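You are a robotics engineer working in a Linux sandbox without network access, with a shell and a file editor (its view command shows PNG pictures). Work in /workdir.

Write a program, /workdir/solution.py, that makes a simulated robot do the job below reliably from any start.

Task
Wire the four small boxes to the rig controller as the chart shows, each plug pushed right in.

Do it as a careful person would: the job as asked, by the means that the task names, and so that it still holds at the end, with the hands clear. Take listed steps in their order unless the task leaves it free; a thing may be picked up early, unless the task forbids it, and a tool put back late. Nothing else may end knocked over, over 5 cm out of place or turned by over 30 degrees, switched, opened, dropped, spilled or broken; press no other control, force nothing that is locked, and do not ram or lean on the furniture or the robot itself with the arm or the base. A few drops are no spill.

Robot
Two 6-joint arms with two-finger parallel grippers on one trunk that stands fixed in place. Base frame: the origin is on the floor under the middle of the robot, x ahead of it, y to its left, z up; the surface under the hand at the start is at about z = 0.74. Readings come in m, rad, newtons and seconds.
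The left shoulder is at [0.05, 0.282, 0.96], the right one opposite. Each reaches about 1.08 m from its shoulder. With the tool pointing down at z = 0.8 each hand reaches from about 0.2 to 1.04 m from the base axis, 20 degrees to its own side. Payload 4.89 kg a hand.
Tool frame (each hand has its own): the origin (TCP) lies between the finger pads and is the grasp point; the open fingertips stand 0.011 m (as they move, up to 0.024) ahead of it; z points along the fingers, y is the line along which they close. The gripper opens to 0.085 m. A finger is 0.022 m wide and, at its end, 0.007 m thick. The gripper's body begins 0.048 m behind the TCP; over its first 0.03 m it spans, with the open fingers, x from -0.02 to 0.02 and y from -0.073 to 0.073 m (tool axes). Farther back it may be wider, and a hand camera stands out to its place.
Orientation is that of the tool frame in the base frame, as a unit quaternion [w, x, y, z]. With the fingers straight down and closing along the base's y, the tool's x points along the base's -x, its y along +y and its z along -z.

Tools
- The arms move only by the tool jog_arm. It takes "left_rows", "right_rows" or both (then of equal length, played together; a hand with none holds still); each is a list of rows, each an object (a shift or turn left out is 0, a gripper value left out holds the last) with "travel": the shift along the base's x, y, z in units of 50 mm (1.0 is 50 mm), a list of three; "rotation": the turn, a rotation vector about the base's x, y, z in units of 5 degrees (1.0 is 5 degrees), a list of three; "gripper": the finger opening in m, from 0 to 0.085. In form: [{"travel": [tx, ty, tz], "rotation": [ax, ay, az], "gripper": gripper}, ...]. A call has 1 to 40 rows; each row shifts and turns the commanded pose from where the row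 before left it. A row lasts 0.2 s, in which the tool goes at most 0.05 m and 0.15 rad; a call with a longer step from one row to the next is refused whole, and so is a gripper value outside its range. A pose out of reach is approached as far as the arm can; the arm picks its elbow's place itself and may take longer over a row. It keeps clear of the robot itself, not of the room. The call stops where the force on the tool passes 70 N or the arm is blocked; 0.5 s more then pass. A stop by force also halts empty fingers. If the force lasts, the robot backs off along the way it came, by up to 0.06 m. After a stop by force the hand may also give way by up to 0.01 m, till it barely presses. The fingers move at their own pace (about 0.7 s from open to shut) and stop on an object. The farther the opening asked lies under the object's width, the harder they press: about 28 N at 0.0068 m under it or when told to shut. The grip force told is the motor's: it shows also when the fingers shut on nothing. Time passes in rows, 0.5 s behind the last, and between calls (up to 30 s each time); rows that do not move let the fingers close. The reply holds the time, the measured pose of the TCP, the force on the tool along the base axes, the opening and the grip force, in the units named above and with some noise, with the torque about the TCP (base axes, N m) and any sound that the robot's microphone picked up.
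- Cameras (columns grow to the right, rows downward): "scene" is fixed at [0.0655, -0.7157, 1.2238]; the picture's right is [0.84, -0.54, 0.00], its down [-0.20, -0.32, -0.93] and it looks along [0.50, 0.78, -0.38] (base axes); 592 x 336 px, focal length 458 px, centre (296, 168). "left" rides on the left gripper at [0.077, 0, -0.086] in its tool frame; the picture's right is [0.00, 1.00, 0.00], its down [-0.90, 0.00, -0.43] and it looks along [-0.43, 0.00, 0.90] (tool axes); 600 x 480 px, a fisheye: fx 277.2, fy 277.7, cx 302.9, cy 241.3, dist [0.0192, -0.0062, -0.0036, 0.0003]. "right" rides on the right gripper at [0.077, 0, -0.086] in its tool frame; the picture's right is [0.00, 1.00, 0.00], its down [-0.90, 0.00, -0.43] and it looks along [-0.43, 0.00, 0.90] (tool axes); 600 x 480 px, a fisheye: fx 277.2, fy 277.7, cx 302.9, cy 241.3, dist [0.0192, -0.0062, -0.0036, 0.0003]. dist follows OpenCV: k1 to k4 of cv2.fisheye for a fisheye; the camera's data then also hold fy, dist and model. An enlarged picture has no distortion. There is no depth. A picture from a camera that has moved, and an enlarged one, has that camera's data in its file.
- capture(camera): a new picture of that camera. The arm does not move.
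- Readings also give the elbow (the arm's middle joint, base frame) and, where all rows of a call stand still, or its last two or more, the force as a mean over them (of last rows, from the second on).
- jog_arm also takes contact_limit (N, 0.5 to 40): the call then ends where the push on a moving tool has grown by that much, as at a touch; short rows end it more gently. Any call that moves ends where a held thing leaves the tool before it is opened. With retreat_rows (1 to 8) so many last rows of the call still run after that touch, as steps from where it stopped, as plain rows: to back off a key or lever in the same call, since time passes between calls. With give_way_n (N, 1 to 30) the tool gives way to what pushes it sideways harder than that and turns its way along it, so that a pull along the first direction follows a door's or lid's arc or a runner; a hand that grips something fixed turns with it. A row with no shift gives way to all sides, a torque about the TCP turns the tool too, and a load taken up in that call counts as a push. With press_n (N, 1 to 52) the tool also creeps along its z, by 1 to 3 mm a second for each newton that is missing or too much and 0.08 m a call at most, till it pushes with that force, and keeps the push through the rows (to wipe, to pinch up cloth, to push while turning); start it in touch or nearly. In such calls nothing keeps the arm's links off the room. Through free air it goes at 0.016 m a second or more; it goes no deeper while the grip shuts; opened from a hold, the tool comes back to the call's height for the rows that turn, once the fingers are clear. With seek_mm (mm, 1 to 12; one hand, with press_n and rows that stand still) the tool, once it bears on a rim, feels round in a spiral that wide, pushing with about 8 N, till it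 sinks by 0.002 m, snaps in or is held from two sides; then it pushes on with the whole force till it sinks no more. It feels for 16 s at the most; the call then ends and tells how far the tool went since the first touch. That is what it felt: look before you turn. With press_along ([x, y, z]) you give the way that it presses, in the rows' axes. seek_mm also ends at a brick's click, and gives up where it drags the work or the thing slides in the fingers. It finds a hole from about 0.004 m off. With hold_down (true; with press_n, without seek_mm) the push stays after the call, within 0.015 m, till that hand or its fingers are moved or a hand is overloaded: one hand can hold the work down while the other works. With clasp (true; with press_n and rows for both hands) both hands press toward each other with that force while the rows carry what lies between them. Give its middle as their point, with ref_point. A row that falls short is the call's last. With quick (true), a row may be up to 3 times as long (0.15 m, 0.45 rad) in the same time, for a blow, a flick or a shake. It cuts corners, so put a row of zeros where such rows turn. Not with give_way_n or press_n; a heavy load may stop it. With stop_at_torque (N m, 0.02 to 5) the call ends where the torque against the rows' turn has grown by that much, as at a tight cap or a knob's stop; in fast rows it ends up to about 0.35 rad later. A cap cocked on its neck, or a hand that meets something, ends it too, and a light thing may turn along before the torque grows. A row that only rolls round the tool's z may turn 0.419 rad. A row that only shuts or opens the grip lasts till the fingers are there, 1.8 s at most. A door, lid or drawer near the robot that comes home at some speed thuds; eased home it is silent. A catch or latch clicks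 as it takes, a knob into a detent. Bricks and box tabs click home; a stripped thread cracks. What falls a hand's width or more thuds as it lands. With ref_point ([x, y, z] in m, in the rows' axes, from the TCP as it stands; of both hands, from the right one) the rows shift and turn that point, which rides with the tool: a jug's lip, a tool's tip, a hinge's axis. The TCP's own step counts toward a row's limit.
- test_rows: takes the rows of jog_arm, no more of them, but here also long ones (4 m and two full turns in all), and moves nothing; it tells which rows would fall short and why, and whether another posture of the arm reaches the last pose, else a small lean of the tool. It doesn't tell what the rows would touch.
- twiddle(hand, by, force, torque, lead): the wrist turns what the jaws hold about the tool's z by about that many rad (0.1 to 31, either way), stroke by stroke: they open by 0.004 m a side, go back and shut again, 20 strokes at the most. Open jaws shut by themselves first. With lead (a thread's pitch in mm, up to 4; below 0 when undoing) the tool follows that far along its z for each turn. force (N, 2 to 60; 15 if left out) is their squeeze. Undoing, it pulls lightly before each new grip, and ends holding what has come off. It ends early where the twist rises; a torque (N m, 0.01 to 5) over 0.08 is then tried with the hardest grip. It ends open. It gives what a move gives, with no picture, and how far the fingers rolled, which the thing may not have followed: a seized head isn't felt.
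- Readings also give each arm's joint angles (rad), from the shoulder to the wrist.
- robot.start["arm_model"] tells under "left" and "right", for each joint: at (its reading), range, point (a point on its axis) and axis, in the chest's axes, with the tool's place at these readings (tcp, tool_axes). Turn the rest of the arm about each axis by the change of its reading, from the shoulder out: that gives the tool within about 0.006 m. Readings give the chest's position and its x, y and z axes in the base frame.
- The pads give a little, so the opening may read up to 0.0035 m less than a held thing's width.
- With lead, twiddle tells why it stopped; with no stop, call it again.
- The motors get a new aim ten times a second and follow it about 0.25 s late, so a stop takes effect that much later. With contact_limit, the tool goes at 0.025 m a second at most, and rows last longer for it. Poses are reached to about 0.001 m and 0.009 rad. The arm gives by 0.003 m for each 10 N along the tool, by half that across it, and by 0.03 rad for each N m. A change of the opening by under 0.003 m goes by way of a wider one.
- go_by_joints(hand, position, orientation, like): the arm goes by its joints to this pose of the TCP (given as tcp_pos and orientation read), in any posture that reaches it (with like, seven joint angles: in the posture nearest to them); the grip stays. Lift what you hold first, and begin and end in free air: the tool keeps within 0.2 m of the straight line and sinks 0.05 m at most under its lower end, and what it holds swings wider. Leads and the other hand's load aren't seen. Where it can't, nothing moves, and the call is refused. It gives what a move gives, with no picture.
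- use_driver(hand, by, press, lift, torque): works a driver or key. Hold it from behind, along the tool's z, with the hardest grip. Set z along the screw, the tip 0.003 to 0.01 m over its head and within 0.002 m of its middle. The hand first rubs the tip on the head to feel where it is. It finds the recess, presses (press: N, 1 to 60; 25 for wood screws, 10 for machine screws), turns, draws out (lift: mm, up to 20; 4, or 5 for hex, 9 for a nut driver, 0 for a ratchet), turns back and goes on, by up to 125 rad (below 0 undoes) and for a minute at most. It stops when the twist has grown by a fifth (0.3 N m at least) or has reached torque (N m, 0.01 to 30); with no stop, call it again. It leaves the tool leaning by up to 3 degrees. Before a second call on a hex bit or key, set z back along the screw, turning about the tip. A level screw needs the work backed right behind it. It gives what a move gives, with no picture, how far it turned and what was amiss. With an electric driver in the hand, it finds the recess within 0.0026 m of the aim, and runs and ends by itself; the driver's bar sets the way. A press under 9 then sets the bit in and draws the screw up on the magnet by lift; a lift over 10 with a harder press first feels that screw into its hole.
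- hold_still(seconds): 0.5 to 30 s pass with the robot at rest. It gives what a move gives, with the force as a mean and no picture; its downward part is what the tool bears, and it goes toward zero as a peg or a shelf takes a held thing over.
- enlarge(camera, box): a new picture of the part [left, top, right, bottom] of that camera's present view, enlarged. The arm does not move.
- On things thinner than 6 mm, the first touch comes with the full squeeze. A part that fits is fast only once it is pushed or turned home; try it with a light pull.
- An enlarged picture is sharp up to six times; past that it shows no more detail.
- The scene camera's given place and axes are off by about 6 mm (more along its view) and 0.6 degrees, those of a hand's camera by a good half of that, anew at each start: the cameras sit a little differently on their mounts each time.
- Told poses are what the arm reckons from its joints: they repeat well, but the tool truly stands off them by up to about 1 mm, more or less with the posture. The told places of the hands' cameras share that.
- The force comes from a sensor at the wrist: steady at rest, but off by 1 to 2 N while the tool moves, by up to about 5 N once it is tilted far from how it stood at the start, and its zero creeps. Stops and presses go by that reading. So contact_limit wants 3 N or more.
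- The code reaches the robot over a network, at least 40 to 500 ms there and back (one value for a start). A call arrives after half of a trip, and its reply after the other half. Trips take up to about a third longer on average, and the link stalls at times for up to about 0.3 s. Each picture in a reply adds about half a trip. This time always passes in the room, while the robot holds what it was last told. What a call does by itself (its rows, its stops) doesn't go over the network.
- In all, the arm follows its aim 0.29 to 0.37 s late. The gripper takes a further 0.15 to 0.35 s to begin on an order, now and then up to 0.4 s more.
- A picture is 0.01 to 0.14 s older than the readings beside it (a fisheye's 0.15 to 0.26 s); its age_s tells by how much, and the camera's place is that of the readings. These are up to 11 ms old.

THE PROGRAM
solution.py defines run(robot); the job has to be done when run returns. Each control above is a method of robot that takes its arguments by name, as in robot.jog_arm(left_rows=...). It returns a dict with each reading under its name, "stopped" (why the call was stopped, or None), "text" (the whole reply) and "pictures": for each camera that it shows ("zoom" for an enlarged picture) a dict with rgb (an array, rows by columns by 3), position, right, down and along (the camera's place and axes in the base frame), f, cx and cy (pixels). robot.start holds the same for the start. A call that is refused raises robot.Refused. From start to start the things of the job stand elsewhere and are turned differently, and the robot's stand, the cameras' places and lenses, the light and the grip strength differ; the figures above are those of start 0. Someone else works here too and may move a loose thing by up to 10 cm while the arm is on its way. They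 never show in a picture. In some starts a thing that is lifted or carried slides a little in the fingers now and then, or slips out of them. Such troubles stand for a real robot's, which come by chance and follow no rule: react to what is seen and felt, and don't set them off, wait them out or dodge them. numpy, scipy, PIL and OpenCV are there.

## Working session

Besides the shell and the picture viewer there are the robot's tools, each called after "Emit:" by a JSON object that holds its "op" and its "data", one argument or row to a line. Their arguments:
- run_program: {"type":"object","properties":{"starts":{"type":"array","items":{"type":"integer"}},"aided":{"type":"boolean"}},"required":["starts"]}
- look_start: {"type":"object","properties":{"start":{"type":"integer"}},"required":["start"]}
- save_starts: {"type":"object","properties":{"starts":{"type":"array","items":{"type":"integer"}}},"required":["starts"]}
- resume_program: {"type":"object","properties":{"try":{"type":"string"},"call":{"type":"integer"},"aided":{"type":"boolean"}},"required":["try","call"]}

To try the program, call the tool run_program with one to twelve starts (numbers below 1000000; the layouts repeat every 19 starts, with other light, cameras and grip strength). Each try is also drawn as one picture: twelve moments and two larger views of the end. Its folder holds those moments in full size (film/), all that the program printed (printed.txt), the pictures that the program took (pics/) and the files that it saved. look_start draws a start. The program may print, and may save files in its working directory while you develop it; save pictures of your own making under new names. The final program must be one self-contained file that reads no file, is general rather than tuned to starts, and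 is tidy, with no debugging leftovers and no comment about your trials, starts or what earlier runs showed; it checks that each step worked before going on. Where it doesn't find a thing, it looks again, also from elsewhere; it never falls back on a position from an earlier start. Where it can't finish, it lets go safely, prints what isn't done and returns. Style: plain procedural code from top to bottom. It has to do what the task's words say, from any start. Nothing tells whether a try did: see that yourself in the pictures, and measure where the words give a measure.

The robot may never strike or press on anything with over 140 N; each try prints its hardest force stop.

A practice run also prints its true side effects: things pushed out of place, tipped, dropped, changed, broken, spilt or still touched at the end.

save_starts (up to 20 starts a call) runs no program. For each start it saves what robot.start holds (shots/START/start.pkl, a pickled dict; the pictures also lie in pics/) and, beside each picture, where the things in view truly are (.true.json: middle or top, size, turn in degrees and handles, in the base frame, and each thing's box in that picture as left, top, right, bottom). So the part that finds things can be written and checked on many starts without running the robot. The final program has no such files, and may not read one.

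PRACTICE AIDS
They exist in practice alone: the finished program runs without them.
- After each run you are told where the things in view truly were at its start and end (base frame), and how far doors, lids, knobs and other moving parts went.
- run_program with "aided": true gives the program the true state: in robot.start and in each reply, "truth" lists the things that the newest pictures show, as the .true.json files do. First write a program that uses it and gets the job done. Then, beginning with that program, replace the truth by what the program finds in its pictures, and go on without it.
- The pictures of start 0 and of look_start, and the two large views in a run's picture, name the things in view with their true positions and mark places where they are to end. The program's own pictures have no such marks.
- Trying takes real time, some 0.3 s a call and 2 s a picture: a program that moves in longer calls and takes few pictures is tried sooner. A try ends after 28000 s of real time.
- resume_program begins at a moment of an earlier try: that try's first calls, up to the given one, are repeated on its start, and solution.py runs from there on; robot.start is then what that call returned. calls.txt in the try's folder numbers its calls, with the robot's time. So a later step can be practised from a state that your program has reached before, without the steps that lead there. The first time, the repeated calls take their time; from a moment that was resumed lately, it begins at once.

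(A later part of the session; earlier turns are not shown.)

```bash
cd /workdir && sed -n 670,925p solution.py
```

```text
    lead, step, pic = LEADS[colour], 0.0005, reframed(pic, place[:3], place[3])
    ground = plane(*[np.arange(-100, 101) * step] * 2, 0.0)
    scores = colour_scores(sample(log_colours(pic), project(pic, ground)), step, ground[..., 0] < 0.01)
    ways = np.array([way for way in product((-1, 0, 1), repeat=3) if any(way)])
    corners = ways[ways.all(axis=1)] * (np.array([BODY, lead["width"], lead["height"]]) / 2 - 0.003)
    surface = (corners[:, None] + 0.003 * ways / np.linalg.norm(ways, axis=1)[:, None]).reshape(-1, 3)
    disc = cv2.getStructuringElement(cv2.MORPH_ELLIPSE, (11, 11))
    matches = []
    for turn in turns:
        points = surface @ turned(turn).T
        flat = at_height(points[:, :2], pic["position"], points[:, 2], 0.0) / step + 60
        body = np.zeros((121, 121), np.float32)
        cv2.fillConvexPoly(body, cv2.convexHull(np.int32(flat[:, ::-1] * 16)), 1.0, shift=4)
        inside, outside = body - cv2.erode(body, disc), cv2.dilate(body, disc) - body
        model = inside / inside.sum() - outside / outside.sum()
        matches.append(cv2.matchTemplate(np.float32(scores[colour]), model, cv2.TM_CCORR))
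    best, row, col = np.unravel_index(np.argmax(matches), np.shape(matches))
    shift = ground[row + 60, col + 60]
    along, across, _ = np.moveaxis((ground - shift) @ turned(turns[best]), -1, 0)
    fingers = (abs(along + GRIP_BACK + 0.003) < 0.014) & (abs(across) < lead["width"] / 2 + FINGER_PLAY + 0.008)
    cluttered = max(scores[other][fingers].mean() for other in LEADS if other != colour) > 0.01
    return (*(place[:3] + turned(place[3]) @ shift), place[3] + turns[best]), matches[best][row, col], cluttered


def is_holding(hand, grip):
    return abs(reading(hand, "opening") - grip.width) < 0.0035


def let_go(hand, colour):
    """Open a little and draw the fingers back, away from the rig."""
    jog(hand, [{"gripper": LEADS[colour]["width"] + 0.008}])
    here, axes = tool_pose(hand)
    move(hand, [(here + axes @ [0.005, 0.0, -0.004], axes), (here + axes @ [0.005, 0.0, -0.06], axes)], step=0.015)


def reaches(hand, place, tilt):
    goal, axes = grip_position(place, tilt, 0.0) - 0.004 * AHEAD, tool_axes(place[3], tilt)
    rows = rows_through(hand, [(goal - 0.06 * axes[:, 2], axes), (goal, axes)], step=0.1)
    return "short" not in hand.robot.test_rows(**{f"{hand.name}_rows": rows})["text"]


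def take(hand, colour, place, tries):
    """Grip a plug, leaning differently at each try. Gives the grip (the plug's middle in the tool's frame, the tool's
    tilt, and the width between the fingers, which tells if the plug is on its side), or None with the hand empty."""
    tilts = list(islice((tilt for tilt in clear_tilts(place) if reaches(hand, place, tilt)), 1 + tries % 3))
    if not tilts:
        return None
    width, tilt = LEADS[colour]["width"], tilts[-1]
    if not travel(hand, grip_position(place, tilt, 0.06), tool_axes(place[3], tilt), width + 2 * FINGER_PLAY):
        return None
    pic = zoom(hand, place[:3], 170)
    found, match, cluttered = fit_plug(pic, colour, place, np.radians(np.arange(-16, 17)))
    if match < 0.4 or np.linalg.norm(np.subtract(found, place)[:2]) > 0.012:
        return None
    goal, axes = grip_position(found, tilt, 0.005 if cluttered else 0.001), tool_axes(found[3], tilt)
    move(hand, [(goal - 0.055 * axes[:, 2], axes)])
    if not move(hand, [(goal, axes)], step=0.005, contact_limit=5):
        here = tool_pose(hand)[0]
        if np.linalg.norm(here - goal) > 0.005:
            move(hand, [(here - 0.06 * axes[:, 2], axes)], step=0.015)
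            return None
        move(hand, [(here + 0.001 * UP, axes)])
    jog(hand, [{"gripper": 0.0}])
    here, axes = tool_pose(hand)
    for held in (width, LEADS[colour]["height"]):
        if abs(reading(hand, "opening") - held) <= 0.001:
            return SimpleNamespace(middle=(found[:3] - here) @ axes * [1, 0, 1], tilt=tilt, width=held)
    let_go(hand, colour)
    return None


def carry(hand, grip, place, roll=0.0):
    """Lift the plug over the other leads and bring it down at a place; stop if it is lost or its cable pulls."""
    here, axes = tool_pose(hand)
    next_axes = Rotation.from_rotvec(roll * turned(place[3])[:, 0]).as_matrix() @ tool_axes(place[3], grip.tilt)
    goal = place[:3] - next_axes @ grip.middle
    height = max(0.066 - (axes @ grip.middle)[2], here[2])
    stops = [(here + axes[:, 2] * (height - here[2]) / axes[2, 2], axes), (np.r_[goal[:2], height], next_axes)]
    return move(hand, stops + [(goal, next_axes)], step=0.02, contact_limit=6)


def lay_down(hand, colour, grip, spots, roll=0.0):
    """Lay the plug at the first of these spots that it can be brought to, and let go."""
    for spot in spots:
        if not is_holding(hand, grip):
            break
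        carry(hand, grip, spot, roll)
        here, axes = tool_pose(hand)
        if is_lying(here + axes @ grip.middle):
            break
    let_go(hand, colour)


def draw_out(hand, colour):
    """Pull the held plug straight back until its pin is clear of the rig."""
    here, axes = tool_pose(hand)
    clear = min(here[0], -BODY - LEADS[colour]["pin"] - 0.005)
    move(hand, [(np.r_[clear, here[1:]], axes)], step=0.005, contact_limit=40)


def press_home(hand, force):
    """Press the held plug into the socket that it has entered, then ease off; tell whether it snapped."""
    ahead = hand.frame[:, 0].tolist()
    pressed = jog(hand, [{}] * 14, press_n=force, press_along=ahead)
    eased = jog(hand, [{}] * 7, press_n=3, press_along=ahead)
    return "snap" in pressed["text"] + eased["text"]


def push_in(hand, name, grip):
    """Bring the held plug to its socket, feel it in and press it; tell whether it snapped or went all the way."""
    pin, axes = LEADS[COLOUR_OF[name]]["pin"], tool_axes(0.0, grip.tilt)
    x, y, z, yaw = home_place(name)
    home = (x, y, z) - axes @ grip.middle
    if grip.tilt not in clear_tilts(home_place(name)) or not carry(hand, grip, (x - pin - 0.012, y, z, yaw)):
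        return False
    move(hand, [(home - (pin + 0.003) * AHEAD, axes)], step=0.005, contact_limit=5)
    if not is_holding(hand, grip):
        return False
    snapped = "snap" in jog(hand, [{}] * 3, press_n=20, seek_mm=5, press_along=hand.frame[:, 0].tolist())["text"]
    if snapped or home[0] - tool_pose(hand)[0][0] < pin - 0.004:
        snapped |= press_home(hand, min(reading(hand, "grasp_force"), 35) if snapped else 35)
    return snapped or abs(home[0] - tool_pose(hand)[0][0]) < 0.002


def seen_gap(hand, name):
    """How far the plug in a socket stands off the rig, by its rear edge as seen from straight above;
    None if no plug shows there."""
    colour, step = COLOUR_OF[name], 0.00025
    travel(hand, [0.042, SOCKET_Y[name], 0.165], tool_axes(0.0))
    pic = zoom(hand, [-BODY, SOCKET_Y[name], SOCKET_Z], 140)
    along, across = np.arange(-0.09, 0.0, step), np.arange(-0.04, 0.04, step)
    ground = plane(along, SOCKET_Y[name] + across, SOCKET_Z + 0.002)
    score = colour_scores(sample(log_colours(pic), project(pic, ground)), step, ground[..., 0] < -0.01)[colour]
    shoulders = score[:, (abs(across) > 0.0045) & (abs(across) < LEADS[colour]["width"] / 2)].mean(axis=1)
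    gaps = -BODY - along + 0.0005
    rise = np.correlate(shoulders, np.repeat([-1, 1], 24) / 24, "same")
    rise[(gaps < -0.003) | (gaps > LEADS[colour]["pin"] - 0.002)] = 0.0
    return gaps[rise.argmax()] if rise.max() > 0.45 else None


def note_socket(hand, name, filled, most):
    """Note whether a socket holds its plug, and with it the gap, up to a limit, that shows with the plug right in."""
    gap = seen_gap(hand, name)
    if gap is None:
        filled.pop(name, None)
    else:
        filled[name] = min(gap, most)


def make_move(hand, leads, under, step, history, filled):
    """Take a plug to its socket or to a spot on the table. One that won't go in is laid down for a fresh grip.
    One that points away from the rig is gripped backwards and turned as far as the wrist allows. One that is on its
    side is set on an edge, each time the other one, to fall flat."""
    def free_spot():
        aside = best_move(leads, under, laying_moves(leads[colour], end, history, hand.origin), history)
        return aside[2] if aside else start

    colour, end, place = step
    name, start = LEADS[colour]["sockets"][end], leads[colour].ends[end]
    backwards = np.sign(start[3]) * (abs(start[3]) > WRIST_TURN)
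    start = (*start[:3], start[3] - np.pi * backwards)
    tries = sum(earlier[:2] == step[:2] for earlier in history)
    grip = take(hand, colour, start, tries)
    if grip is None:
        return
    if backwards:
        x, y, z, _ = free_spot()
        lay_down(hand, colour, grip, [(min(x, -0.1), y, z, -backwards * WRIST_TURN), start])
    elif is_lying(start) and grip.width != LEADS[colour]["width"]:
        x, y, _, _ = free_spot()
        lay_down(hand, colour, grip, [(min(x, -0.09), np.clip(y, -0.2, 0.2), 0.016, 0.0)], 0.7 * (-1) ** tries)
    elif is_lying(place):
        if not is_lying(start):
            draw_out(hand, colour)
        lay_down(hand, colour, grip, [place, start] if is_lying(start) else [place])
    elif push_in(hand, name, grip):
        let_go(hand, colour)
    else:
        draw_out(hand, colour)
        lay_down(hand, colour, grip, [free_spot(), start])
    if not (is_lying(start) and is_lying(place)):
        note_socket(hand, name, filled, 0.0)


# ---------------------------------------------------------------- the job

def hand_for(hands, colour):
    """The hand on a lead's side of the rig, with the other one out of its way."""
    hand, other = hands[::side_of(colour)]
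    park(other)
    return hand


def check_sockets(hands, filled, tries):
    """Look at each plug closely and press home any that has crept out. Gives the sockets that weren't in order."""
    amiss = []
    for colour, lead in LEADS.items():
        hand = hand_for(hands, colour)
        for name in lead["sockets"]:
            gap = seen_gap(hand, name)
            if gap is None or name not in filled or gap > filled[name] + 0.0007:
                amiss.append(name)
                if gap is not None and take(hand, colour, (-BODY / 2 - gap, *home_place(name)[1:]), tries):
                    press_home(hand, 35)
                    let_go(hand, colour)
                    note_socket(hand, name, filled, 0.001)
                elif gap is None:
                    filled.pop(name, None)
    return amiss


def wire(hands, filled):
    """Move plugs until all eight are seen to be right in. Gives the sockets for which that isn't so."""
    hand, history, checks = hands[1], [], 0
    while checks < 5:
        leads, under = survey(hand, filled)
        choices = plugging_moves(leads)
        if choices and len(history) < 40:
            if len(history) < 34:
                choices += helping_moves(leads, history, hand.origin)
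            step = best_move(leads, under, choices, history)
            hand = hand_for(hands, step[0])
            make_move(hand, leads, under, step, history, filled)
            history.append(step)
        else:
            amiss = check_sockets(hands, filled, checks)
            hand, checks = hands[1], checks + 1
            if not amiss:
                break
    return amiss


def give_up(hand):
    """Lower whatever the hand holds until it rests, and open."""
    if reading(hand, "grasp_force") > 5:
        here, axes = tool_pose(hand)
        move(hand, [(np.r_[here[:2], FINGER_TIP + 0.003], axes)], step=0.01, contact_limit=4)
        jog(hand, [{"gripper": reading(hand, "opening") + 0.008}])


def run(robot):
    hands, filled = [new_hand(robot, "left", 1), new_hand(robot, "right", -1)], {}
    try:
        if not find_rig(hands):
            print("Not done: the rig wasn't found, so nothing is wired.")
        elif amiss := wire(hands, filled):
            print("Not done: no plug is seen to be right in at", ", ".join(amiss))
        else:
            print("Done: all eight plugs are right in.")
    except robot.Refused as refusal:
        empty = [name for name in SOCKET_Y if name not in filled]
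        print(f"Not done: a call was refused ({refusal}). Sockets still empty:", ", ".join(empty))
        for hand in hands:
            give_up(hand)
    for hand in hands:
        park(hand)
```

```bash
cd /workdir && cp solution.py old/final_b.py && awk 'length>120' solution.py | wc -l && grep -n "DBG\|open(\|truth\|imwrite\|pickle" solution.py; python - <<'E'
import ast
t=ast.parse(open('solution.py').read())
names={n.id for n in ast.walk(t) if isinstance(n,ast.Name) and isinstance(n.ctx,ast.Load)}|{n.value.id for n in ast.walk(t) if isinstance(n,ast.Attribute) and isinstance(n.value,ast.Name)}
top=set()
for n in t.body:
    if isinstance(n,(ast.FunctionDef,ast.ClassDef)): top.add(n.name)
    elif isinstance(n,ast.Assign):
        for x in ast.walk(n):
            if isinstance(x,ast.Name) and isinstance(x.ctx,ast.Store): top.add(x.id)
    elif isinstance(n,(ast.Import,ast.ImportFrom)):
        for a in n.names: top.add(a.asname or a.name)
print("unused top:",top-names)
for f in ast.walk(t):
    if isinstance(f,ast.FunctionDef):
        st={x.id for x in ast.walk(f) if isinstance(x,ast.Name) and isinstance(x.ctx,ast.Store)}|{a.arg for a in f.args.args}
        ld={x.id for x in ast.walk(f) if isinstance(x,ast.Name) and isinstance(x.ctx,ast.Load)}
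        if st-ld-{'_'}: print(f.name, st-ld-{'_'})
E
python -c "print([(s,s%19) for s in range(2001,2025)])"
```

```text
0
unused top: set()
[(2001, 6), (2002, 7), (2003, 8), (2004, 9), (2005, 10), (2006, 11), (2007, 12), (2008, 13), (2009, 14), (2010, 15), (2011, 16), (2012, 17), (2013, 18), (2014, 0), (2015, 1), (2016, 2), (2017, 3), (2018, 4), (2019, 5), (2020, 6), (2021, 7), (2022, 8), (2023, 9), (2024, 10)]
```

Emit:
{"op": "run_program", "data": {
  "starts": [2001,2002,2003,2004,2005,2006,2007,2008,2009,2010,2011,2012],
  "aided": false
}}

```text
start 2001: the program ran to its end; ended at 544 s after 319 calls; force stops 0; side effects: none; picture: runs/022_start2001/film.png
truly, at the start (base frame, m): blue lead middle [0.299, 0.297, 0.743]; blue plug middle [0.396, 0.36, 0.747], turned -78.0 degrees; blue plug middle [0.413, 0.278, 0.747], turned -78.0 degrees; white lead middle [0.325, 0.18, 0.743]; white plug middle [0.43, 0.163, 0.746], turned -123.0 degrees; white plug middle [0.385, 0.092, 0.746], turned -123.0 degrees; green lead middle [0.262, -0.045, 0.743]; green plug middle [0.367, -0.066, 0.747], turned -78.0 degrees; green plug middle [0.35, 0.016, 0.747], turned -78.0 degrees; orange lead middle [0.299, -0.182, 0.743]; orange plug middle [0.4, -0.216, 0.746], turned -85.0 degrees; orange plug middle [0.393, -0.132, 0.746], turned -85.0 degrees; wiring chart middle [0.767, 0.108, 0.873], turned -93.0 degrees; door lever middle [0.922, 0.612, 1.021], turned to -0.0 degrees (shut 0.0, open 40.0); diffuser ring middle [0.398, -0.35, 0.746], turned -90.0 degrees
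truly, at the end (base frame, m): blue lead middle [0.37, 0.223, 0.764]; blue plug middle [0.467, 0.32, 0.78], turned -90.0 degrees; blue plug middle [0.467, 0.125, 0.78], turned -90.0 degrees; white lead middle [0.366, 0.164, 0.761]; white plug middle [0.456, 0.243, 0.78], turned -90.0 degrees; white plug middle [0.456, 0.085, 0.78], turned -90.0 degrees; green lead middle [0.366, -0.034, 0.763]; green plug middle [0.459, -0.113, 0.78], turned -90.0 degrees; green plug middle [0.458, 0.045, 0.78], turned -90.0 degrees; orange lead middle [0.365, -0.113, 0.761]; orange plug middle [0.457, -0.19, 0.78], turned -90.0 degrees; orange plug middle [0.457, -0.035, 0.78], turned -90.0 degrees; sensor barrel middle [0.398, -0.43, 0.761], turned -90.0 degrees; red light board middle [0.293, -0.448, 0.76], turned -90.0 degrees; sensor leaflet middle [0.617, -0.55, 0.873], turned -90.0 degrees; diffuser ring middle [0.398, -0.35, 0.746], turned -90.0 degrees
truly, parts that move: door lever turns from 0 (shut) to 40 (open) degrees: -0 at the start, -0 to -0 on the way, -0 at the end
Done: all eight plugs are right in.

start 2002: the program ran to its end; ended at 553 s after 302 calls; force stops 0; side effects: none; picture: runs/022_start2002/film.png
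truly, at the start (base frame, m): blue lead middle [0.333, 0.219, 0.743]; blue plug middle [0.448, 0.231, 0.747], turned -105.0 degrees; blue plug middle [0.426, 0.15, 0.747], turned -105.0 degrees; white lead middle [0.394, 0.071, 0.743]; white plug middle [0.5, 0.076, 0.746], turned -110.0 degrees; white plug middle [0.471, -0.002, 0.746], turned -110.0 degrees; green lead middle [0.423, -0.061, 0.743]; green plug middle [0.496, -0.14, 0.747], turned -114.0 degrees; green plug middle [0.53, -0.064, 0.747], turned -114.0 degrees; orange lead middle [0.366, -0.232, 0.743]; orange plug middle [0.448, -0.3, 0.746], turned -106.0 degrees; orange plug middle [0.471, -0.22, 0.746], turned -106.0 degrees; diffuser ring middle [0.498, -0.45, 0.746], turned -90.0 degrees; sensor barrel middle [0.498, -0.53, 0.761], turned -90.0 degrees; green light board middle [0.393, -0.452, 0.76], turned -90.0 degrees; sensor leaflet middle [0.717, -0.65, 0.873], turned -90.0 degrees
truly, at the end (base frame, m): blue lead middle [0.47, 0.122, 0.766]; blue plug middle [0.567, 0.22, 0.78], turned -90.0 degrees; blue plug middle [0.567, 0.025, 0.78], turned -90.0 degrees; white lead middle [0.466, 0.065, 0.764]; white plug middle [0.556, 0.143, 0.781], turned -90.0 degrees; white plug middle [0.556, -0.014, 0.781], turned -91.0 degrees; green lead middle [0.465, -0.134, 0.766]; green plug middle [0.558, -0.213, 0.78], turned -90.0 degrees; green plug middle [0.558, -0.055, 0.781], turned -90.0 degrees; orange lead middle [0.465, -0.213, 0.763]; orange plug middle [0.557, -0.29, 0.78], turned -90.0 degrees; orange plug middle [0.557, -0.135, 0.78], turned -90.0 degrees; green light board middle [0.393, -0.452, 0.76], turned -90.0 degrees; blue light board middle [0.393, -0.5, 0.76], turned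 -90.0 degrees; red light board middle [0.393, -0.548, 0.76], turned -90.0 degrees; sensor barrel middle [0.498, -0.53, 0.761], turned -90.0 degrees
Done: all eight plugs are right in.

start 2003: the program ran to its end; ended at 552 s after 285 calls; force stops 0; side effects: none; picture: runs/022_start2003/film.png
truly, at the start (base frame, m): blue lead middle [0.416, 0.218, 0.743]; blue plug middle [0.527, 0.252, 0.747], turned -94.0 degrees; blue plug middle [0.521, 0.168, 0.747], turned -94.0 degrees; white lead middle [0.426, 0.073, 0.743]; white plug middle [0.525, 0.112, 0.746], turned -92.0 degrees; white plug middle [0.522, 0.028, 0.746], turned -92.0 degrees; green lead middle [0.373, -0.116, 0.743]; green plug middle [0.459, -0.182, 0.747], turned -105.0 degrees; green plug middle [0.48, -0.101, 0.747], turned -105.0 degrees; orange lead middle [0.413, -0.348, 0.743]; orange plug middle [0.516, -0.32, 0.746], turned -52.0 degrees; orange plug middle [0.464, -0.255, 0.746], turned -52.0 degrees; diffuser ring middle [0.498, -0.45, 0.746], turned -90.0 degrees; wiring chart middle [0.842, -0.045, 0.873], turned -80.0 degrees; sensor barrel middle [0.498, -0.53, 0.761], turned -90.0 degrees; sensor leaflet middle [0.717, -0.65, 0.873], turned -90.0 degrees
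truly, at the end (base frame, m): blue lead middle [0.47, 0.123, 0.764]; blue plug middle [0.567, 0.22, 0.78], turned -90.0 degrees; blue plug middle [0.567, 0.025, 0.78], turned -90.0 degrees; white lead middle [0.466, 0.064, 0.761]; white plug middle [0.556, 0.143, 0.78], turned -90.0 degrees; white plug middle [0.556, -0.015, 0.78], turned -90.0 degrees; green lead middle [0.466, -0.134, 0.761]; green plug middle [0.559, -0.213, 0.78], turned -90.0 degrees; green plug middle [0.559, -0.055, 0.78], turned -90.0 degrees; orange lead middle [0.465, -0.212, 0.762]; orange plug middle [0.557, -0.29, 0.78], turned -90.0 degrees; orange plug middle [0.557, -0.135, 0.78], turned -90.0 degrees; green light board middle [0.393, -0.452, 0.76], turned -90.0 degrees; blue light board middle [0.393, -0.5, 0.76], turned -90.0 degrees; red light board middle [0.393, -0.548, 0.76], turned -90.0 degrees; sensor barrel middle [0.498, -0.53, 0.761], turned -90.0 degrees
Done: all eight plugs are right in.

start 2004: the program ran to its end; ended at 609 s after 285 calls; force stops 0; side effects: none; picture: runs/022_start2004/film.png
truly, at the start (base frame, m): blue lead middle [0.423, 0.249, 0.744]; blue plug middle [0.489, 0.345, 0.747], turned -55.0 degrees; blue plug middle [0.535, 0.273, 0.747], turned -56.0 degrees; white lead middle [0.475, 0.2, 0.743]; white plug middle [0.58, 0.214, 0.746], turned -106.0 degrees; white plug middle [0.557, 0.134, 0.746], turned -106.0 degrees; green lead middle [0.411, 0.067, 0.743]; green plug middle [0.478, -0.017, 0.747], turned -118.0 degrees; green plug middle [0.518, 0.057, 0.747], turned -118.0 degrees; orange lead middle [0.43, -0.097, 0.743]; orange plug middle [0.498, -0.179, 0.746], turned -117.0 degrees; orange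 plug middle [0.536, -0.104, 0.746], turned -117.0 degrees; wiring chart middle [0.865, 0.169, 0.873], turned -92.0 degrees; green light board middle [0.442, -0.352, 0.76], turned -90.0 degrees; diffuser ring middle [0.548, -0.35, 0.746], turned -90.0 degrees; blue light board middle [0.442, -0.4, 0.76], turned -90.0 degrees
truly, at the end (base frame, m): blue lead middle [0.52, 0.222, 0.767]; blue plug middle [0.617, 0.32, 0.78], turned -90.0 degrees; blue plug middle [0.617, 0.125, 0.78], turned -90.0 degrees; white lead middle [0.515, 0.165, 0.765]; white plug middle [0.606, 0.243, 0.781], turned -90.0 degrees; white plug middle [0.606, 0.085, 0.781], turned -91.0 degrees; green lead middle [0.515, -0.034, 0.766]; green plug middle [0.609, -0.113, 0.78], turned -90.0 degrees; green plug middle [0.608, 0.045, 0.78], turned -90.0 degrees; orange lead middle [0.515, -0.112, 0.765]; orange plug middle [0.606, -0.19, 0.781], turned -90.0 degrees; orange plug middle [0.606, -0.035, 0.781], turned -90.0 degrees; red light board middle [0.442, -0.448, 0.76], turned -90.0 degrees; blue light board middle [0.442, -0.4, 0.76], turned -90.0 degrees; green light board middle [0.442, -0.352, 0.76], turned -90.0 degrees; camera module middle [0.433, -0.525, 0.751], turned -85.0 degrees
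Done: all eight plugs are right in.

start 2005: the program ran to its end; ended at 558 s after 302 calls; force stops 0; side effects: none; picture: runs/022_start2005/film.png
truly, at the start (base frame, m): blue lead middle [0.379, 0.3, 0.743]; blue plug middle [0.476, 0.362, 0.747], turned -77.0 degrees; blue plug middle [0.494, 0.28, 0.747], turned -81.0 degrees; white lead middle [0.399, 0.197, 0.743]; white plug middle [0.505, 0.185, 0.746], turned -120.0 degrees; white plug middle [0.462, 0.112, 0.746], turned -120.0 degrees; green lead middle [0.39, -0.02, 0.743]; green plug middle [0.497, -0.037, 0.747], turned -76.0 degrees; green plug middle [0.477, 0.044, 0.747], turned -76.0 degrees; orange lead middle [0.438, -0.215, 0.743]; orange plug middle [0.544, -0.21, 0.746], turned -64.0 degrees; orange plug middle [0.508, -0.134, 0.746], turned -64.0 degrees; door lever middle [1.022, 0.612, 1.021], turned to -0.0 degrees (shut 0.0, open 40.0); diffuser ring middle [0.498, -0.35, 0.746], turned -90.0 degrees; green light board middle [0.393, -0.352, 0.76], turned -90.0 degrees; wiring chart middle [0.847, 0.094, 0.873], turned -100.0 degrees
truly, at the end (base frame, m): blue lead middle [0.47, 0.222, 0.765]; blue plug middle [0.567, 0.32, 0.78], turned -90.0 degrees; blue plug middle [0.567, 0.125, 0.78], turned -90.0 degrees; white lead middle [0.466, 0.165, 0.763]; white plug middle [0.556, 0.243, 0.78], turned -90.0 degrees; white plug middle [0.556, 0.085, 0.781], turned -91.0 degrees; green lead middle [0.466, -0.034, 0.764]; green plug middle [0.559, -0.113, 0.78], turned -90.0 degrees; green plug middle [0.558, 0.045, 0.78], turned -90.0 degrees; orange lead middle [0.464, -0.113, 0.767]; orange plug middle [0.557, -0.19, 0.781], turned -90.0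 degrees; orange plug middle [0.557, -0.035, 0.781], turned -90.0 degrees; red light board middle [0.393, -0.448, 0.76], turned -90.0 degrees; blue light board middle [0.393, -0.4, 0.76], turned -90.0 degrees; sensor barrel middle [0.498, -0.43, 0.761], turned -90.0 degrees; green light board middle [0.393, -0.352, 0.76], turned -90.0 degrees
truly, parts that move: door lever turns from 0 (shut) to 40 (open) degrees: -0 at the start, -0 to -0 on the way, -0 at the end
Done: all eight plugs are right in.

start 2006: the program ran to its end; ended at 621 s after 321 calls; force stops 0; side effects: none; picture: runs/022_start2006/film.png
truly, at the start (base frame, m): blue lead middle [0.356, 0.15, 0.743]; blue plug middle [0.472, 0.157, 0.747], turned -108.0 degrees; blue plug middle [0.446, 0.077, 0.747], turned -108.0 degrees; white lead middle [0.308, 0.001, 0.743]; white plug middle [0.413, 0.015, 0.746], turned -105.0 degrees; white plug middle [0.391, -0.066, 0.746], turned -105.0 degrees; green lead middle [0.313, -0.136, 0.743]; green plug middle [0.396, -0.204, 0.747], turned -106.0 degrees; green plug middle [0.419, -0.123, 0.747], turned -106.0 degrees; orange lead middle [0.299, -0.362, 0.743]; orange plug middle [0.403, -0.338, 0.746], turned -53.0 degrees; orange plug middle [0.353, -0.271, 0.746], turned -53.0 degrees; diffuser ring middle [0.448, -0.5, 0.746], turned -90.0 degrees; sensor barrel middle [0.448, -0.58, 0.761], turned -90.0 degrees; green light board middle [0.343, -0.502, 0.76], turned -90.0 degrees; blue light board middle [0.343, -0.55, 0.76], turned -90.0 degrees
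truly, at the end (base frame, m): blue lead middle [0.421, 0.073, 0.763]; blue plug middle [0.517, 0.17, 0.78], turned -90.0 degrees; blue plug middle [0.517, -0.025, 0.78], turned -90.0 degrees; white lead middle [0.415, 0.014, 0.765]; white plug middle [0.506, 0.093, 0.78], turned -90.0 degrees; white plug middle [0.506, -0.065, 0.781], turned -90.0 degrees; green lead middle [0.416, -0.184, 0.762]; green plug middle [0.509, -0.263, 0.78], turned -90.0 degrees; green plug middle [0.509, -0.105, 0.78], turned -90.0 degrees; orange lead middle [0.415, -0.262, 0.764]; orange plug middle [0.507, -0.34, 0.78], turned -90.0 degrees; orange plug middle [0.507, -0.185, 0.78], turned -90.0 degrees; green light board middle [0.343, -0.502, 0.76], turned -90.0 degrees; diffuser ring middle [0.448, -0.5, 0.746], turned -90.0 degrees; blue light board middle [0.343, -0.55, 0.76], turned -90.0 degrees; sensor barrel middle [0.448, -0.58, 0.761], turned -90.0 degrees
Done: all eight plugs are right in.

start 2007: the program ran to its end; ended at 712 s after 355 calls; force stops 0; side effects: none; picture: runs/022_start2007/film.png
truly, at the start (base frame, m): blue lead middle [0.297, 0.234, 0.742]; blue plug middle [0.399, 0.289, 0.747], turned -83.0 degrees; blue plug middle [0.41, 0.205, 0.748], turned -83.0 degrees; white lead middle [0.409, 0.208, 0.743]; white plug middle [0.506, 0.27, 0.746], turned -99.0 degrees; white plug middle [0.494, 0.187, 0.746], turned -99.0 degrees; green lead middle [0.397, 0.043, 0.743]; green plug middle [0.496, 0.0, 0.747], turned -90.0 degrees; green plug middle [0.496, 0.084, 0.747], turned -91.0 degrees; orange lead middle [0.359, -0.026, 0.744]; orange plug middle [0.465, -0.039, 0.746], turned -73.0 degrees; orange plug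 middle [0.441, 0.042, 0.747], turned -74.0 degrees; diffuser ring middle [0.498, -0.3, 0.746], turned -90.0 degrees; wiring chart middle [0.809, 0.174, 0.873], turned -89.0 degrees; green light board middle [0.392, -0.302, 0.76], turned -90.0 degrees; sensor barrel middle [0.498, -0.38, 0.761], turned -90.0 degrees
truly, at the end (base frame, m): blue lead middle [0.471, 0.273, 0.764]; blue plug middle [0.567, 0.37, 0.78], turned -90.0 degrees; blue plug middle [0.567, 0.175, 0.78], turned -90.0 degrees; white lead middle [0.471, 0.194, 0.761]; white plug middle [0.556, 0.293, 0.78], turned -90.0 degrees; white plug middle [0.556, 0.135, 0.78], turned -90.0 degrees; green lead middle [0.466, 0.016, 0.761]; green plug middle [0.558, -0.063, 0.78], turned -90.0 degrees; green plug middle [0.559, 0.095, 0.78], turned -90.0 degrees; orange lead middle [0.465, -0.062, 0.762]; orange plug middle [0.557, -0.14, 0.78], turned -90.0 degrees; orange plug middle [0.557, 0.015, 0.78], turned -90.0 degrees; red light board middle [0.392, -0.398, 0.76], turned -90.0 degrees; camera module middle [0.383, -0.475, 0.751], turned -85.0 degrees; blue light board middle [0.392, -0.35, 0.76], turned -90.0 degrees; sensor barrel middle [0.498, -0.38, 0.761], turned -90.0 degrees
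Done: all eight plugs are right in.

start 2008: the program ran to its end; ended at 571 s after 302 calls; force stops 0; side effects: none; picture: runs/022_start2008/film.png
truly, at the start (base frame, m): blue lead middle [0.35, 0.309, 0.743]; blue plug middle [0.464, 0.292, 0.747], turned -119.0 degrees; blue plug middle [0.423, 0.219, 0.747], turned -119.0 degrees; white lead middle [0.317, 0.116, 0.743]; white plug middle [0.423, 0.107, 0.746], turned -118.0 degrees; white plug middle [0.383, 0.033, 0.746], turned -118.0 degrees; green lead middle [0.381, -0.062, 0.743]; green plug middle [0.488, -0.07, 0.747], turned -71.0 degrees; green plug middle [0.462, 0.009, 0.747], turned -71.0 degrees; orange lead middle [0.366, -0.215, 0.743]; orange plug middle [0.463, -0.26, 0.746], turned -92.0 degrees; orange plug middle [0.466, -0.176, 0.746], turned -92.0 degrees; diffuser ring middle [0.448, -0.4, 0.746], turned -90.0 degrees; sensor leaflet middle [0.667, -0.6, 0.873], turned -90.0 degrees; sensor barrel middle [0.448, -0.48, 0.761], turned -90.0 degrees; wiring chart middle [0.826, -0.021, 0.873], turned -93.0 degrees
truly, at the end (base frame, m): blue lead middle [0.421, 0.173, 0.763]; blue plug middle [0.517, 0.27, 0.78], turned -90.0 degrees; blue plug middle [0.517, 0.075, 0.78], turned -90.0 degrees; white lead middle [0.416, 0.114, 0.76]; white plug middle [0.506, 0.193, 0.779], turned -90.0 degrees; white plug middle [0.506, 0.035, 0.78], turned -90.0 degrees; green lead middle [0.416, -0.084, 0.76]; green plug middle [0.508, -0.163, 0.78], turned -90.0 degrees; green plug middle [0.508, -0.005, 0.78], turned -90.0 degrees; orange lead middle [0.415, -0.162, 0.762]; orange plug middle [0.507, -0.24, 0.78], turned -90.0 degrees; orange plug middle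 [0.507, -0.085, 0.78], turned -90.0 degrees; sensor barrel middle [0.448, -0.48, 0.761], turned -90.0 degrees; red light board middle [0.343, -0.498, 0.76], turned -90.0 degrees; green light board middle [0.343, -0.402, 0.76], turned -90.0 degrees; diffuser ring middle [0.448, -0.4, 0.746], turned -90.0 degrees
Done: all eight plugs are right in.

start 2009: the program ran to its end; ended at 616 s after 302 calls; force stops 0; side effects: none; picture: runs/022_start2009/film.png
truly, at the start (base frame, m): blue lead middle [0.37, 0.192, 0.743]; blue plug middle [0.48, 0.225, 0.747], turned -94.0 degrees; blue plug middle [0.474, 0.141, 0.747], turned -94.0 degrees; white lead middle [0.421, -0.01, 0.743]; white plug middle [0.503, 0.057, 0.746], turned -73.0 degrees; white plug middle [0.527, -0.024, 0.746], turned -75.0 degrees; green lead middle [0.438, -0.121, 0.744]; green plug middle [0.541, -0.152, 0.747], turned -83.0 degrees; green plug middle [0.533, -0.068, 0.747], turned -85.0 degrees; orange lead middle [0.46, -0.166, 0.743]; orange plug middle [0.564, -0.189, 0.746], turned -78.0 degrees; orange plug middle [0.549, -0.107, 0.746], turned -79.0 degrees; diffuser ring middle [0.548, -0.45, 0.746], turned -90.0 degrees; green light board middle [0.442, -0.452, 0.76], turned -90.0 degrees; blue light board middle [0.442, -0.5, 0.76], turned -90.0 degrees; sensor barrel middle [0.548, -0.53, 0.761], turned -90.0 degrees
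truly, at the end (base frame, m): blue lead middle [0.521, 0.123, 0.764]; blue plug middle [0.617, 0.22, 0.78], turned -90.0 degrees; blue plug middle [0.617, 0.025, 0.78], turned -90.0 degrees; white lead middle [0.516, 0.064, 0.76]; white plug middle [0.606, 0.143, 0.78], turned -90.0 degrees; white plug middle [0.606, -0.015, 0.78], turned -90.0 degrees; green lead middle [0.515, -0.134, 0.764]; green plug middle [0.609, -0.213, 0.78], turned -90.0 degrees; green plug middle [0.609, -0.055, 0.78], turned -90.0 degrees; orange lead middle [0.515, -0.213, 0.761]; orange plug middle [0.607, -0.29, 0.78], turned -90.0 degrees; orange plug middle [0.607, -0.135, 0.78], turned -90.0 degrees; green light board middle [0.442, -0.452, 0.76], turned -90.0 degrees; blue light board middle [0.442, -0.5, 0.76], turned -90.0 degrees; red light board middle [0.442, -0.548, 0.76], turned -90.0 degrees; sensor barrel middle [0.548, -0.53, 0.761], turned -90.0 degrees
Done: all eight plugs are right in.

start 2010: the program ran to its end; ended at 690 s after 394 calls; force stops 0; side effects: none; picture: runs/022_start2010/film.png
truly, at the start (base frame, m): blue lead middle [0.304, 0.14, 0.744]; blue plug middle [0.412, 0.179, 0.747], turned -93.0 degrees; blue plug middle [0.412, 0.094, 0.747], turned -91.0 degrees; white lead middle [0.36, 0.198, 0.743]; white plug middle [0.465, 0.216, 0.746], turned -104.0 degrees; white plug middle [0.445, 0.134, 0.746], turned -103.0 degrees; green lead middle [0.363, -0.036, 0.743]; green plug middle [0.455, -0.092, 0.747], turned -98.0 degrees; green plug middle [0.468, -0.009, 0.747], turned -99.0 degrees; orange lead middle [0.262, -0.088, 0.743]; orange plug middle [0.347, -0.153, 0.746], turned -104.0 degrees; orange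 plug middle [0.367, -0.071, 0.747], turned -105.0 degrees; wiring chart middle [0.764, 0.004, 0.873], turned -96.0 degrees; diffuser ring middle [0.448, -0.4, 0.746], turned -90.0 degrees
truly, at the end (base frame, m): blue lead middle [0.421, 0.173, 0.762]; blue plug middle [0.517, 0.27, 0.78], turned -90.0 degrees; blue plug middle [0.517, 0.075, 0.78], turned -90.0 degrees; white lead middle [0.415, 0.115, 0.765]; white plug middle [0.506, 0.193, 0.78], turned -90.0 degrees; white plug middle [0.506, 0.035, 0.781], turned -90.0 degrees; green lead middle [0.416, -0.084, 0.761]; green plug middle [0.509, -0.163, 0.78], turned -90.0 degrees; green plug middle [0.509, -0.005, 0.78], turned -90.0 degrees; orange lead middle [0.415, -0.162, 0.763]; orange plug middle [0.507, -0.24, 0.78], turned -90.0 degrees; orange plug middle [0.507, -0.085, 0.78], turned -90.0 degrees; sensor barrel middle [0.448, -0.48, 0.761], turned -90.0 degrees; blue light board middle [0.342, -0.45, 0.76], turned -90.0 degrees; green light board middle [0.342, -0.402, 0.76], turned -90.0 degrees; red light board middle [0.342, -0.498, 0.76], turned -90.0 degrees
Done: all eight plugs are right in.

start 2011: the program ran to its end; ended at 600 s after 319 calls; force stops 0; side effects: none; picture: runs/022_start2011/film.png
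truly, at the start (base frame, m): blue lead middle [0.237, 0.165, 0.741]; blue plug middle [0.34, 0.217, 0.747], turned -84.0 degrees; blue plug middle [0.349, 0.133, 0.748], turned -84.0 degrees; white lead middle [0.352, 0.147, 0.743]; white plug middle [0.454, 0.202, 0.746], turned -101.0 degrees; white plug middle [0.438, 0.12, 0.746], turned -101.0 degrees; green lead middle [0.377, -0.099, 0.743]; green plug middle [0.48, -0.129, 0.747], turned -83.0 degrees; green plug middle [0.47, -0.045, 0.747], turned -83.0 degrees; orange lead middle [0.253, -0.079, 0.742]; orange plug middle [0.359, -0.094, 0.747], turned -75.0 degrees; orange plug middle [0.337, -0.013, 0.746], turned -75.0 degrees; wiring chart middle [0.8, 0.019, 0.873], turned -86.0 degrees; diffuser ring middle [0.448, -0.35, 0.746], turned -90.0 degrees; green light board middle [0.342, -0.352, 0.76], turned -90.0 degrees; sensor barrel middle [0.448, -0.43, 0.761], turned -90.0 degrees
truly, at the end (base frame, m): blue lead middle [0.421, 0.223, 0.765]; blue plug middle [0.517, 0.32, 0.78], turned -90.0 degrees; blue plug middle [0.517, 0.125, 0.78], turned -90.0 degrees; white lead middle [0.42, 0.145, 0.762]; white plug middle [0.506, 0.243, 0.78], turned -90.0 degrees; white plug middle [0.506, 0.085, 0.78], turned -90.0 degrees; green lead middle [0.416, -0.034, 0.762]; green plug middle [0.509, -0.113, 0.78], turned -90.0 degrees; green plug middle [0.509, 0.045, 0.78], turned -90.0 degrees; orange lead middle [0.415, -0.113, 0.765]; orange plug middle [0.507, -0.19, 0.78], turned -90.0 degrees; orange plug middle [0.507, -0.035, 0.78], turned -90.0 degrees; sensor barrel middle [0.448, -0.43, 0.761], turned -90.0 degrees; blue light board middle [0.342, -0.4, 0.76], turned -90.0 degrees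; green light board middle [0.342, -0.352, 0.76], turned -90.0 degrees; diffuser ring middle [0.448, -0.35, 0.746], turned -90.0 degrees
Done: all eight plugs are right in.

start 2012: the program ran to its end; ended at 546 s after 303 calls; force stops 0; side effects: none; picture: runs/022_start2012/film.png
truly, at the start (base frame, m): blue lead middle [0.341, 0.206, 0.743]; blue plug middle [0.416, 0.294, 0.747], turned -62.0 degrees; blue plug middle [0.456, 0.22, 0.747], turned -62.0 degrees; white lead middle [0.375, 0.09, 0.743]; white plug middle [0.477, 0.117, 0.746], turned -99.0 degrees; white plug middle [0.465, 0.034, 0.746], turned -99.0 degrees; green lead middle [0.308, 0.045, 0.744]; green plug middle [0.403, -0.006, 0.747], turned -95.0 degrees; green plug middle [0.411, 0.078, 0.747], turned -96.0 degrees; orange lead middle [0.249, -0.093, 0.742]; orange plug middle [0.338, -0.151, 0.746], turned -100.0 degrees; orange plug middle [0.352, -0.068, 0.746], turned -100.0 degrees; diffuser ring middle [0.448, -0.4, 0.746], turned -90.0 degrees; wiring chart middle [0.807, 0.0, 0.873], turned -96.0 degrees; green light board middle [0.342, -0.402, 0.76], turned -90.0 degrees
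truly, at the end (base frame, m): blue lead middle [0.42, 0.173, 0.764]; blue plug middle [0.517, 0.27, 0.78], turned -90.0 degrees; blue plug middle [0.517, 0.075, 0.78], turned -90.0 degrees; white lead middle [0.416, 0.114, 0.761]; white plug middle [0.507, 0.193, 0.78], turned -90.0 degrees; white plug middle [0.506, 0.035, 0.78], turned -90.0 degrees; green lead middle [0.416, -0.084, 0.762]; green plug middle [0.508, -0.163, 0.78], turned -90.0 degrees; green plug middle [0.508, -0.005, 0.78], turned -90.0 degrees; orange lead middle [0.416, -0.163, 0.76]; orange plug middle [0.507, -0.24, 0.78], turned -90.0 degrees; orange plug middle [0.507, -0.085, 0.78], turned -90.0 degrees; sensor barrel middle [0.448, -0.48, 0.761], turned -90.0 degrees; blue light board middle [0.342, -0.45, 0.76], turned -90.0 degrees; green light board middle [0.342, -0.402, 0.76], turned -90.0 degrees; red light board middle [0.342, -0.498, 0.76], turned -90.0 degrees
Done: all eight plugs are right in.
```

View /workdir/runs/022_start2007/film.png

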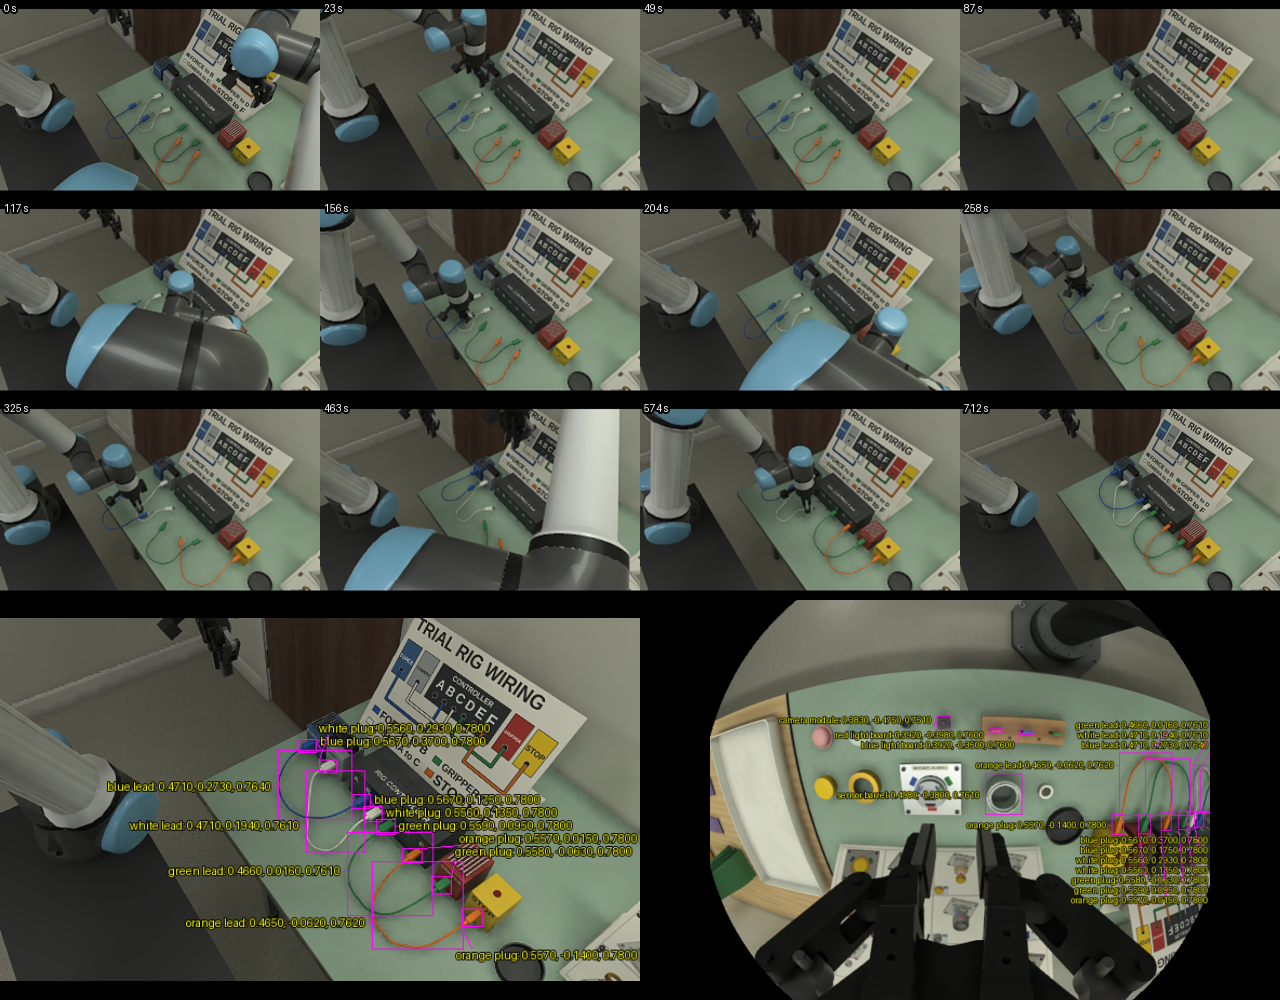

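View /workdir/runs/022_start2010/film.png

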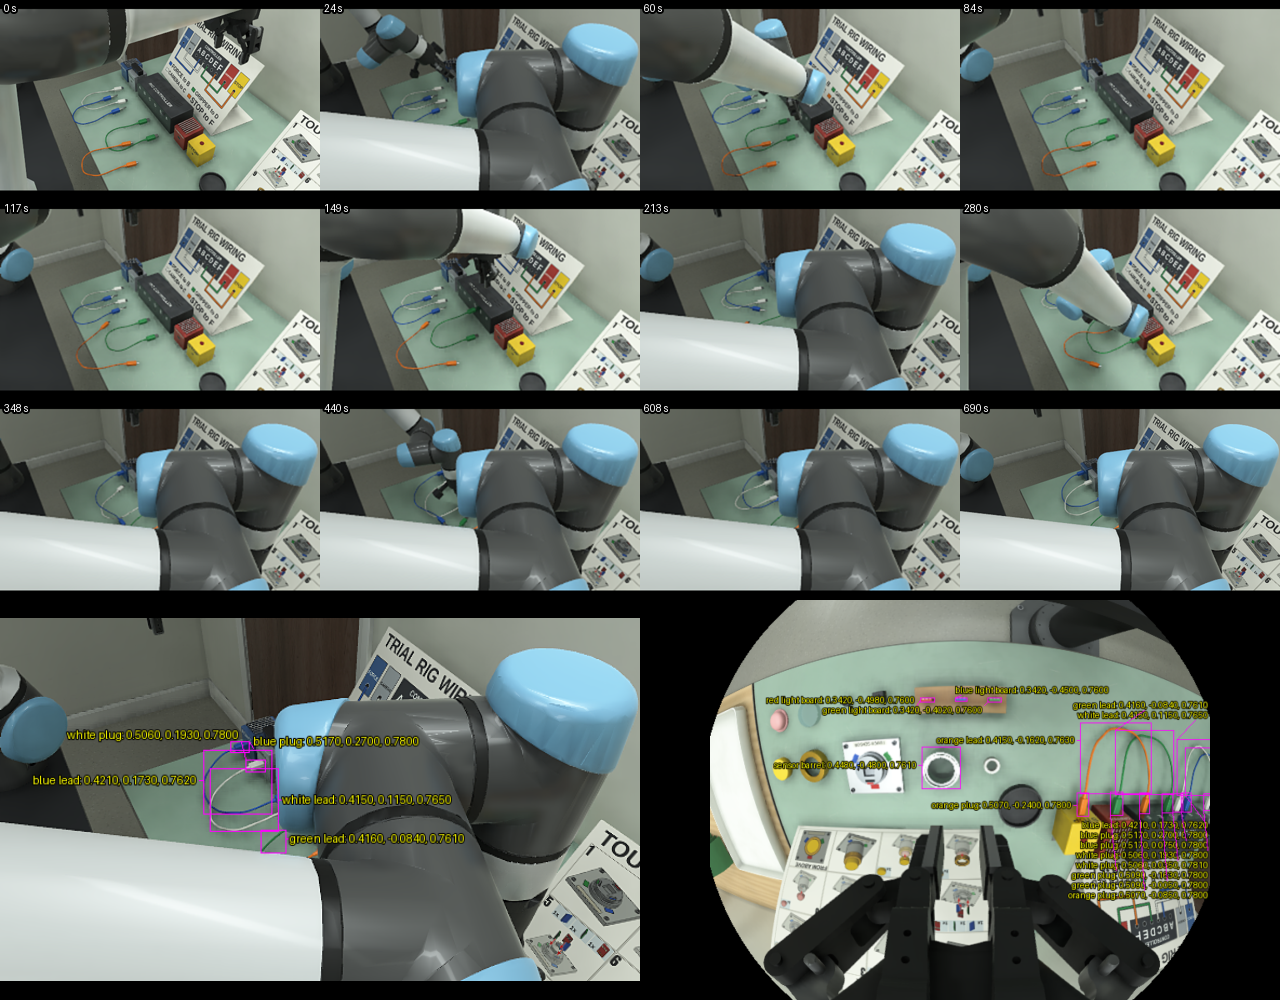

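```bash
cd /workdir
ls runs/022_start2007 runs/022_start2007/film; cat summ.py; cat sm.sh
```

```text
runs/022_start2007:
calls.txt
film
film.png
pics
printed.txt
solution.py

runs/022_start2007/film:
00_0s.png
01_23s.png
02_49s.png
03_87s.png
04_117s.png
05_156s.png
06_204s.png
07_258s.png
08_325s.png
09_463s.png
10_574s.png
11_712s.png
import sys,re
# compact view of a log: summ.py run [from survey] [to survey]
L=re.sub(r"np.float64\((.*?)\)",r"\1",open(sys.argv[1]+"/log.txt").read()).splitlines()
lo=int(sys.argv[2]) if len(sys.argv)>2 else 0; hi=int(sys.argv[3]) if len(sys.argv)>3 else 99
n=-1; out=''
for l in L:
    w=l.split()
    if w[0]=='survey':
        n=int(w[1])
        if lo<=n<=hi: out+='\n'+w[1]+' '+re.sub(r"L3[01]\d",'',' '.join(w[3:])).replace("'",'')
        continue
    if not lo<=n<=hi: continue
    if w[0]=='cross': out+=f" {w[1][0]}>{w[4][0]}{int(w[6]):+d}"
    elif w[0]=='plan': out+=f" c{float(w[3]):.1f}"
    elif w[0]=='MOVE': out+=f" => {w[1][0]}{w[2]}"+('' if w[3]=='in' else '@%d,%d'%(float(w[3][1:-1])*1000,float(w[4][:-1])*1000))
    elif w[0]=='hover':
        m=float(w[w.index('match')+1])
        if m<0.55: out+=f' HOV{m:.2f}'
        if 'True' in w: out+=' high'
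    elif w[0]=='shut': out+=' o%.1f'%(float(w[4])*1000)
    elif w[0]=='true-held':
        v=[float(x) for x in re.findall(r'-?\d+\.?\d*',l)]
        if max(map(abs,v[:3]))>2 or abs(v[3])>1 or v[4]<89: out+=' HELD'+l.split('held')[1]
    elif w[0]=='jog':
        if 'snap' in l: out+=' snap'
        elif 'changed by as much' in l: out+=' touch(z%.0f)'%(float(w[4][:-1])*1000)
        elif l.rstrip().endswith('[]'): pass
        else: out+=' JOG'+l[l.index('F'):][:150].replace('the left tool went since the first touch','went').replace('the right tool went since the first touch','went')
    elif w[0]=='short':
        if float(w[1][1:-1])>0.5: out+=' short'+w[1][1:-1]
    elif w[0]=="gap": out+=" gap"+w[2][1:-1]+("" if float(w[-1])>0.6 else "(m%s)"%w[-1][:4])
    elif w[0] in('match','socket'): out+=' {'+l.strip()+'}'
    elif w[0] not in ('true-hover','true-home','rough','rig','origin','before-open','after-open'): out+=' '+l.strip()
print(out)
# sm.sh NNN starts... : one compact line per try
n=$1; shift
for s in "$@"; do echo -n "== $s:"; python summ.py runs/${n}_start$s | sed -e 's/b\[.*o\[[^]]*\]\(L[0-9]*\)\?/&~/' | awk -F'~' '{u=($1 ~ /UNSEEN|\?/)?$1:""; printf "%s%s |", u, (NF>1?$2:$0)}' | sed -e 's/ [bwgo]>[bwgo][-+]1//g' -e 's/ snap//g' -e 's/ gap-\?0\.\(0\|25\|5\)\b//g' -e 's/ o1[2-8]\.[0-9]//g' -e "s/JOGF [^']*'went[^|]*short\([1-9]\)/s\1/g" -e 's/ => / /g' -e 's/\([0-9]\.[0-9]\)[0-9][0-9]\+/\1/g'; echo; done
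```

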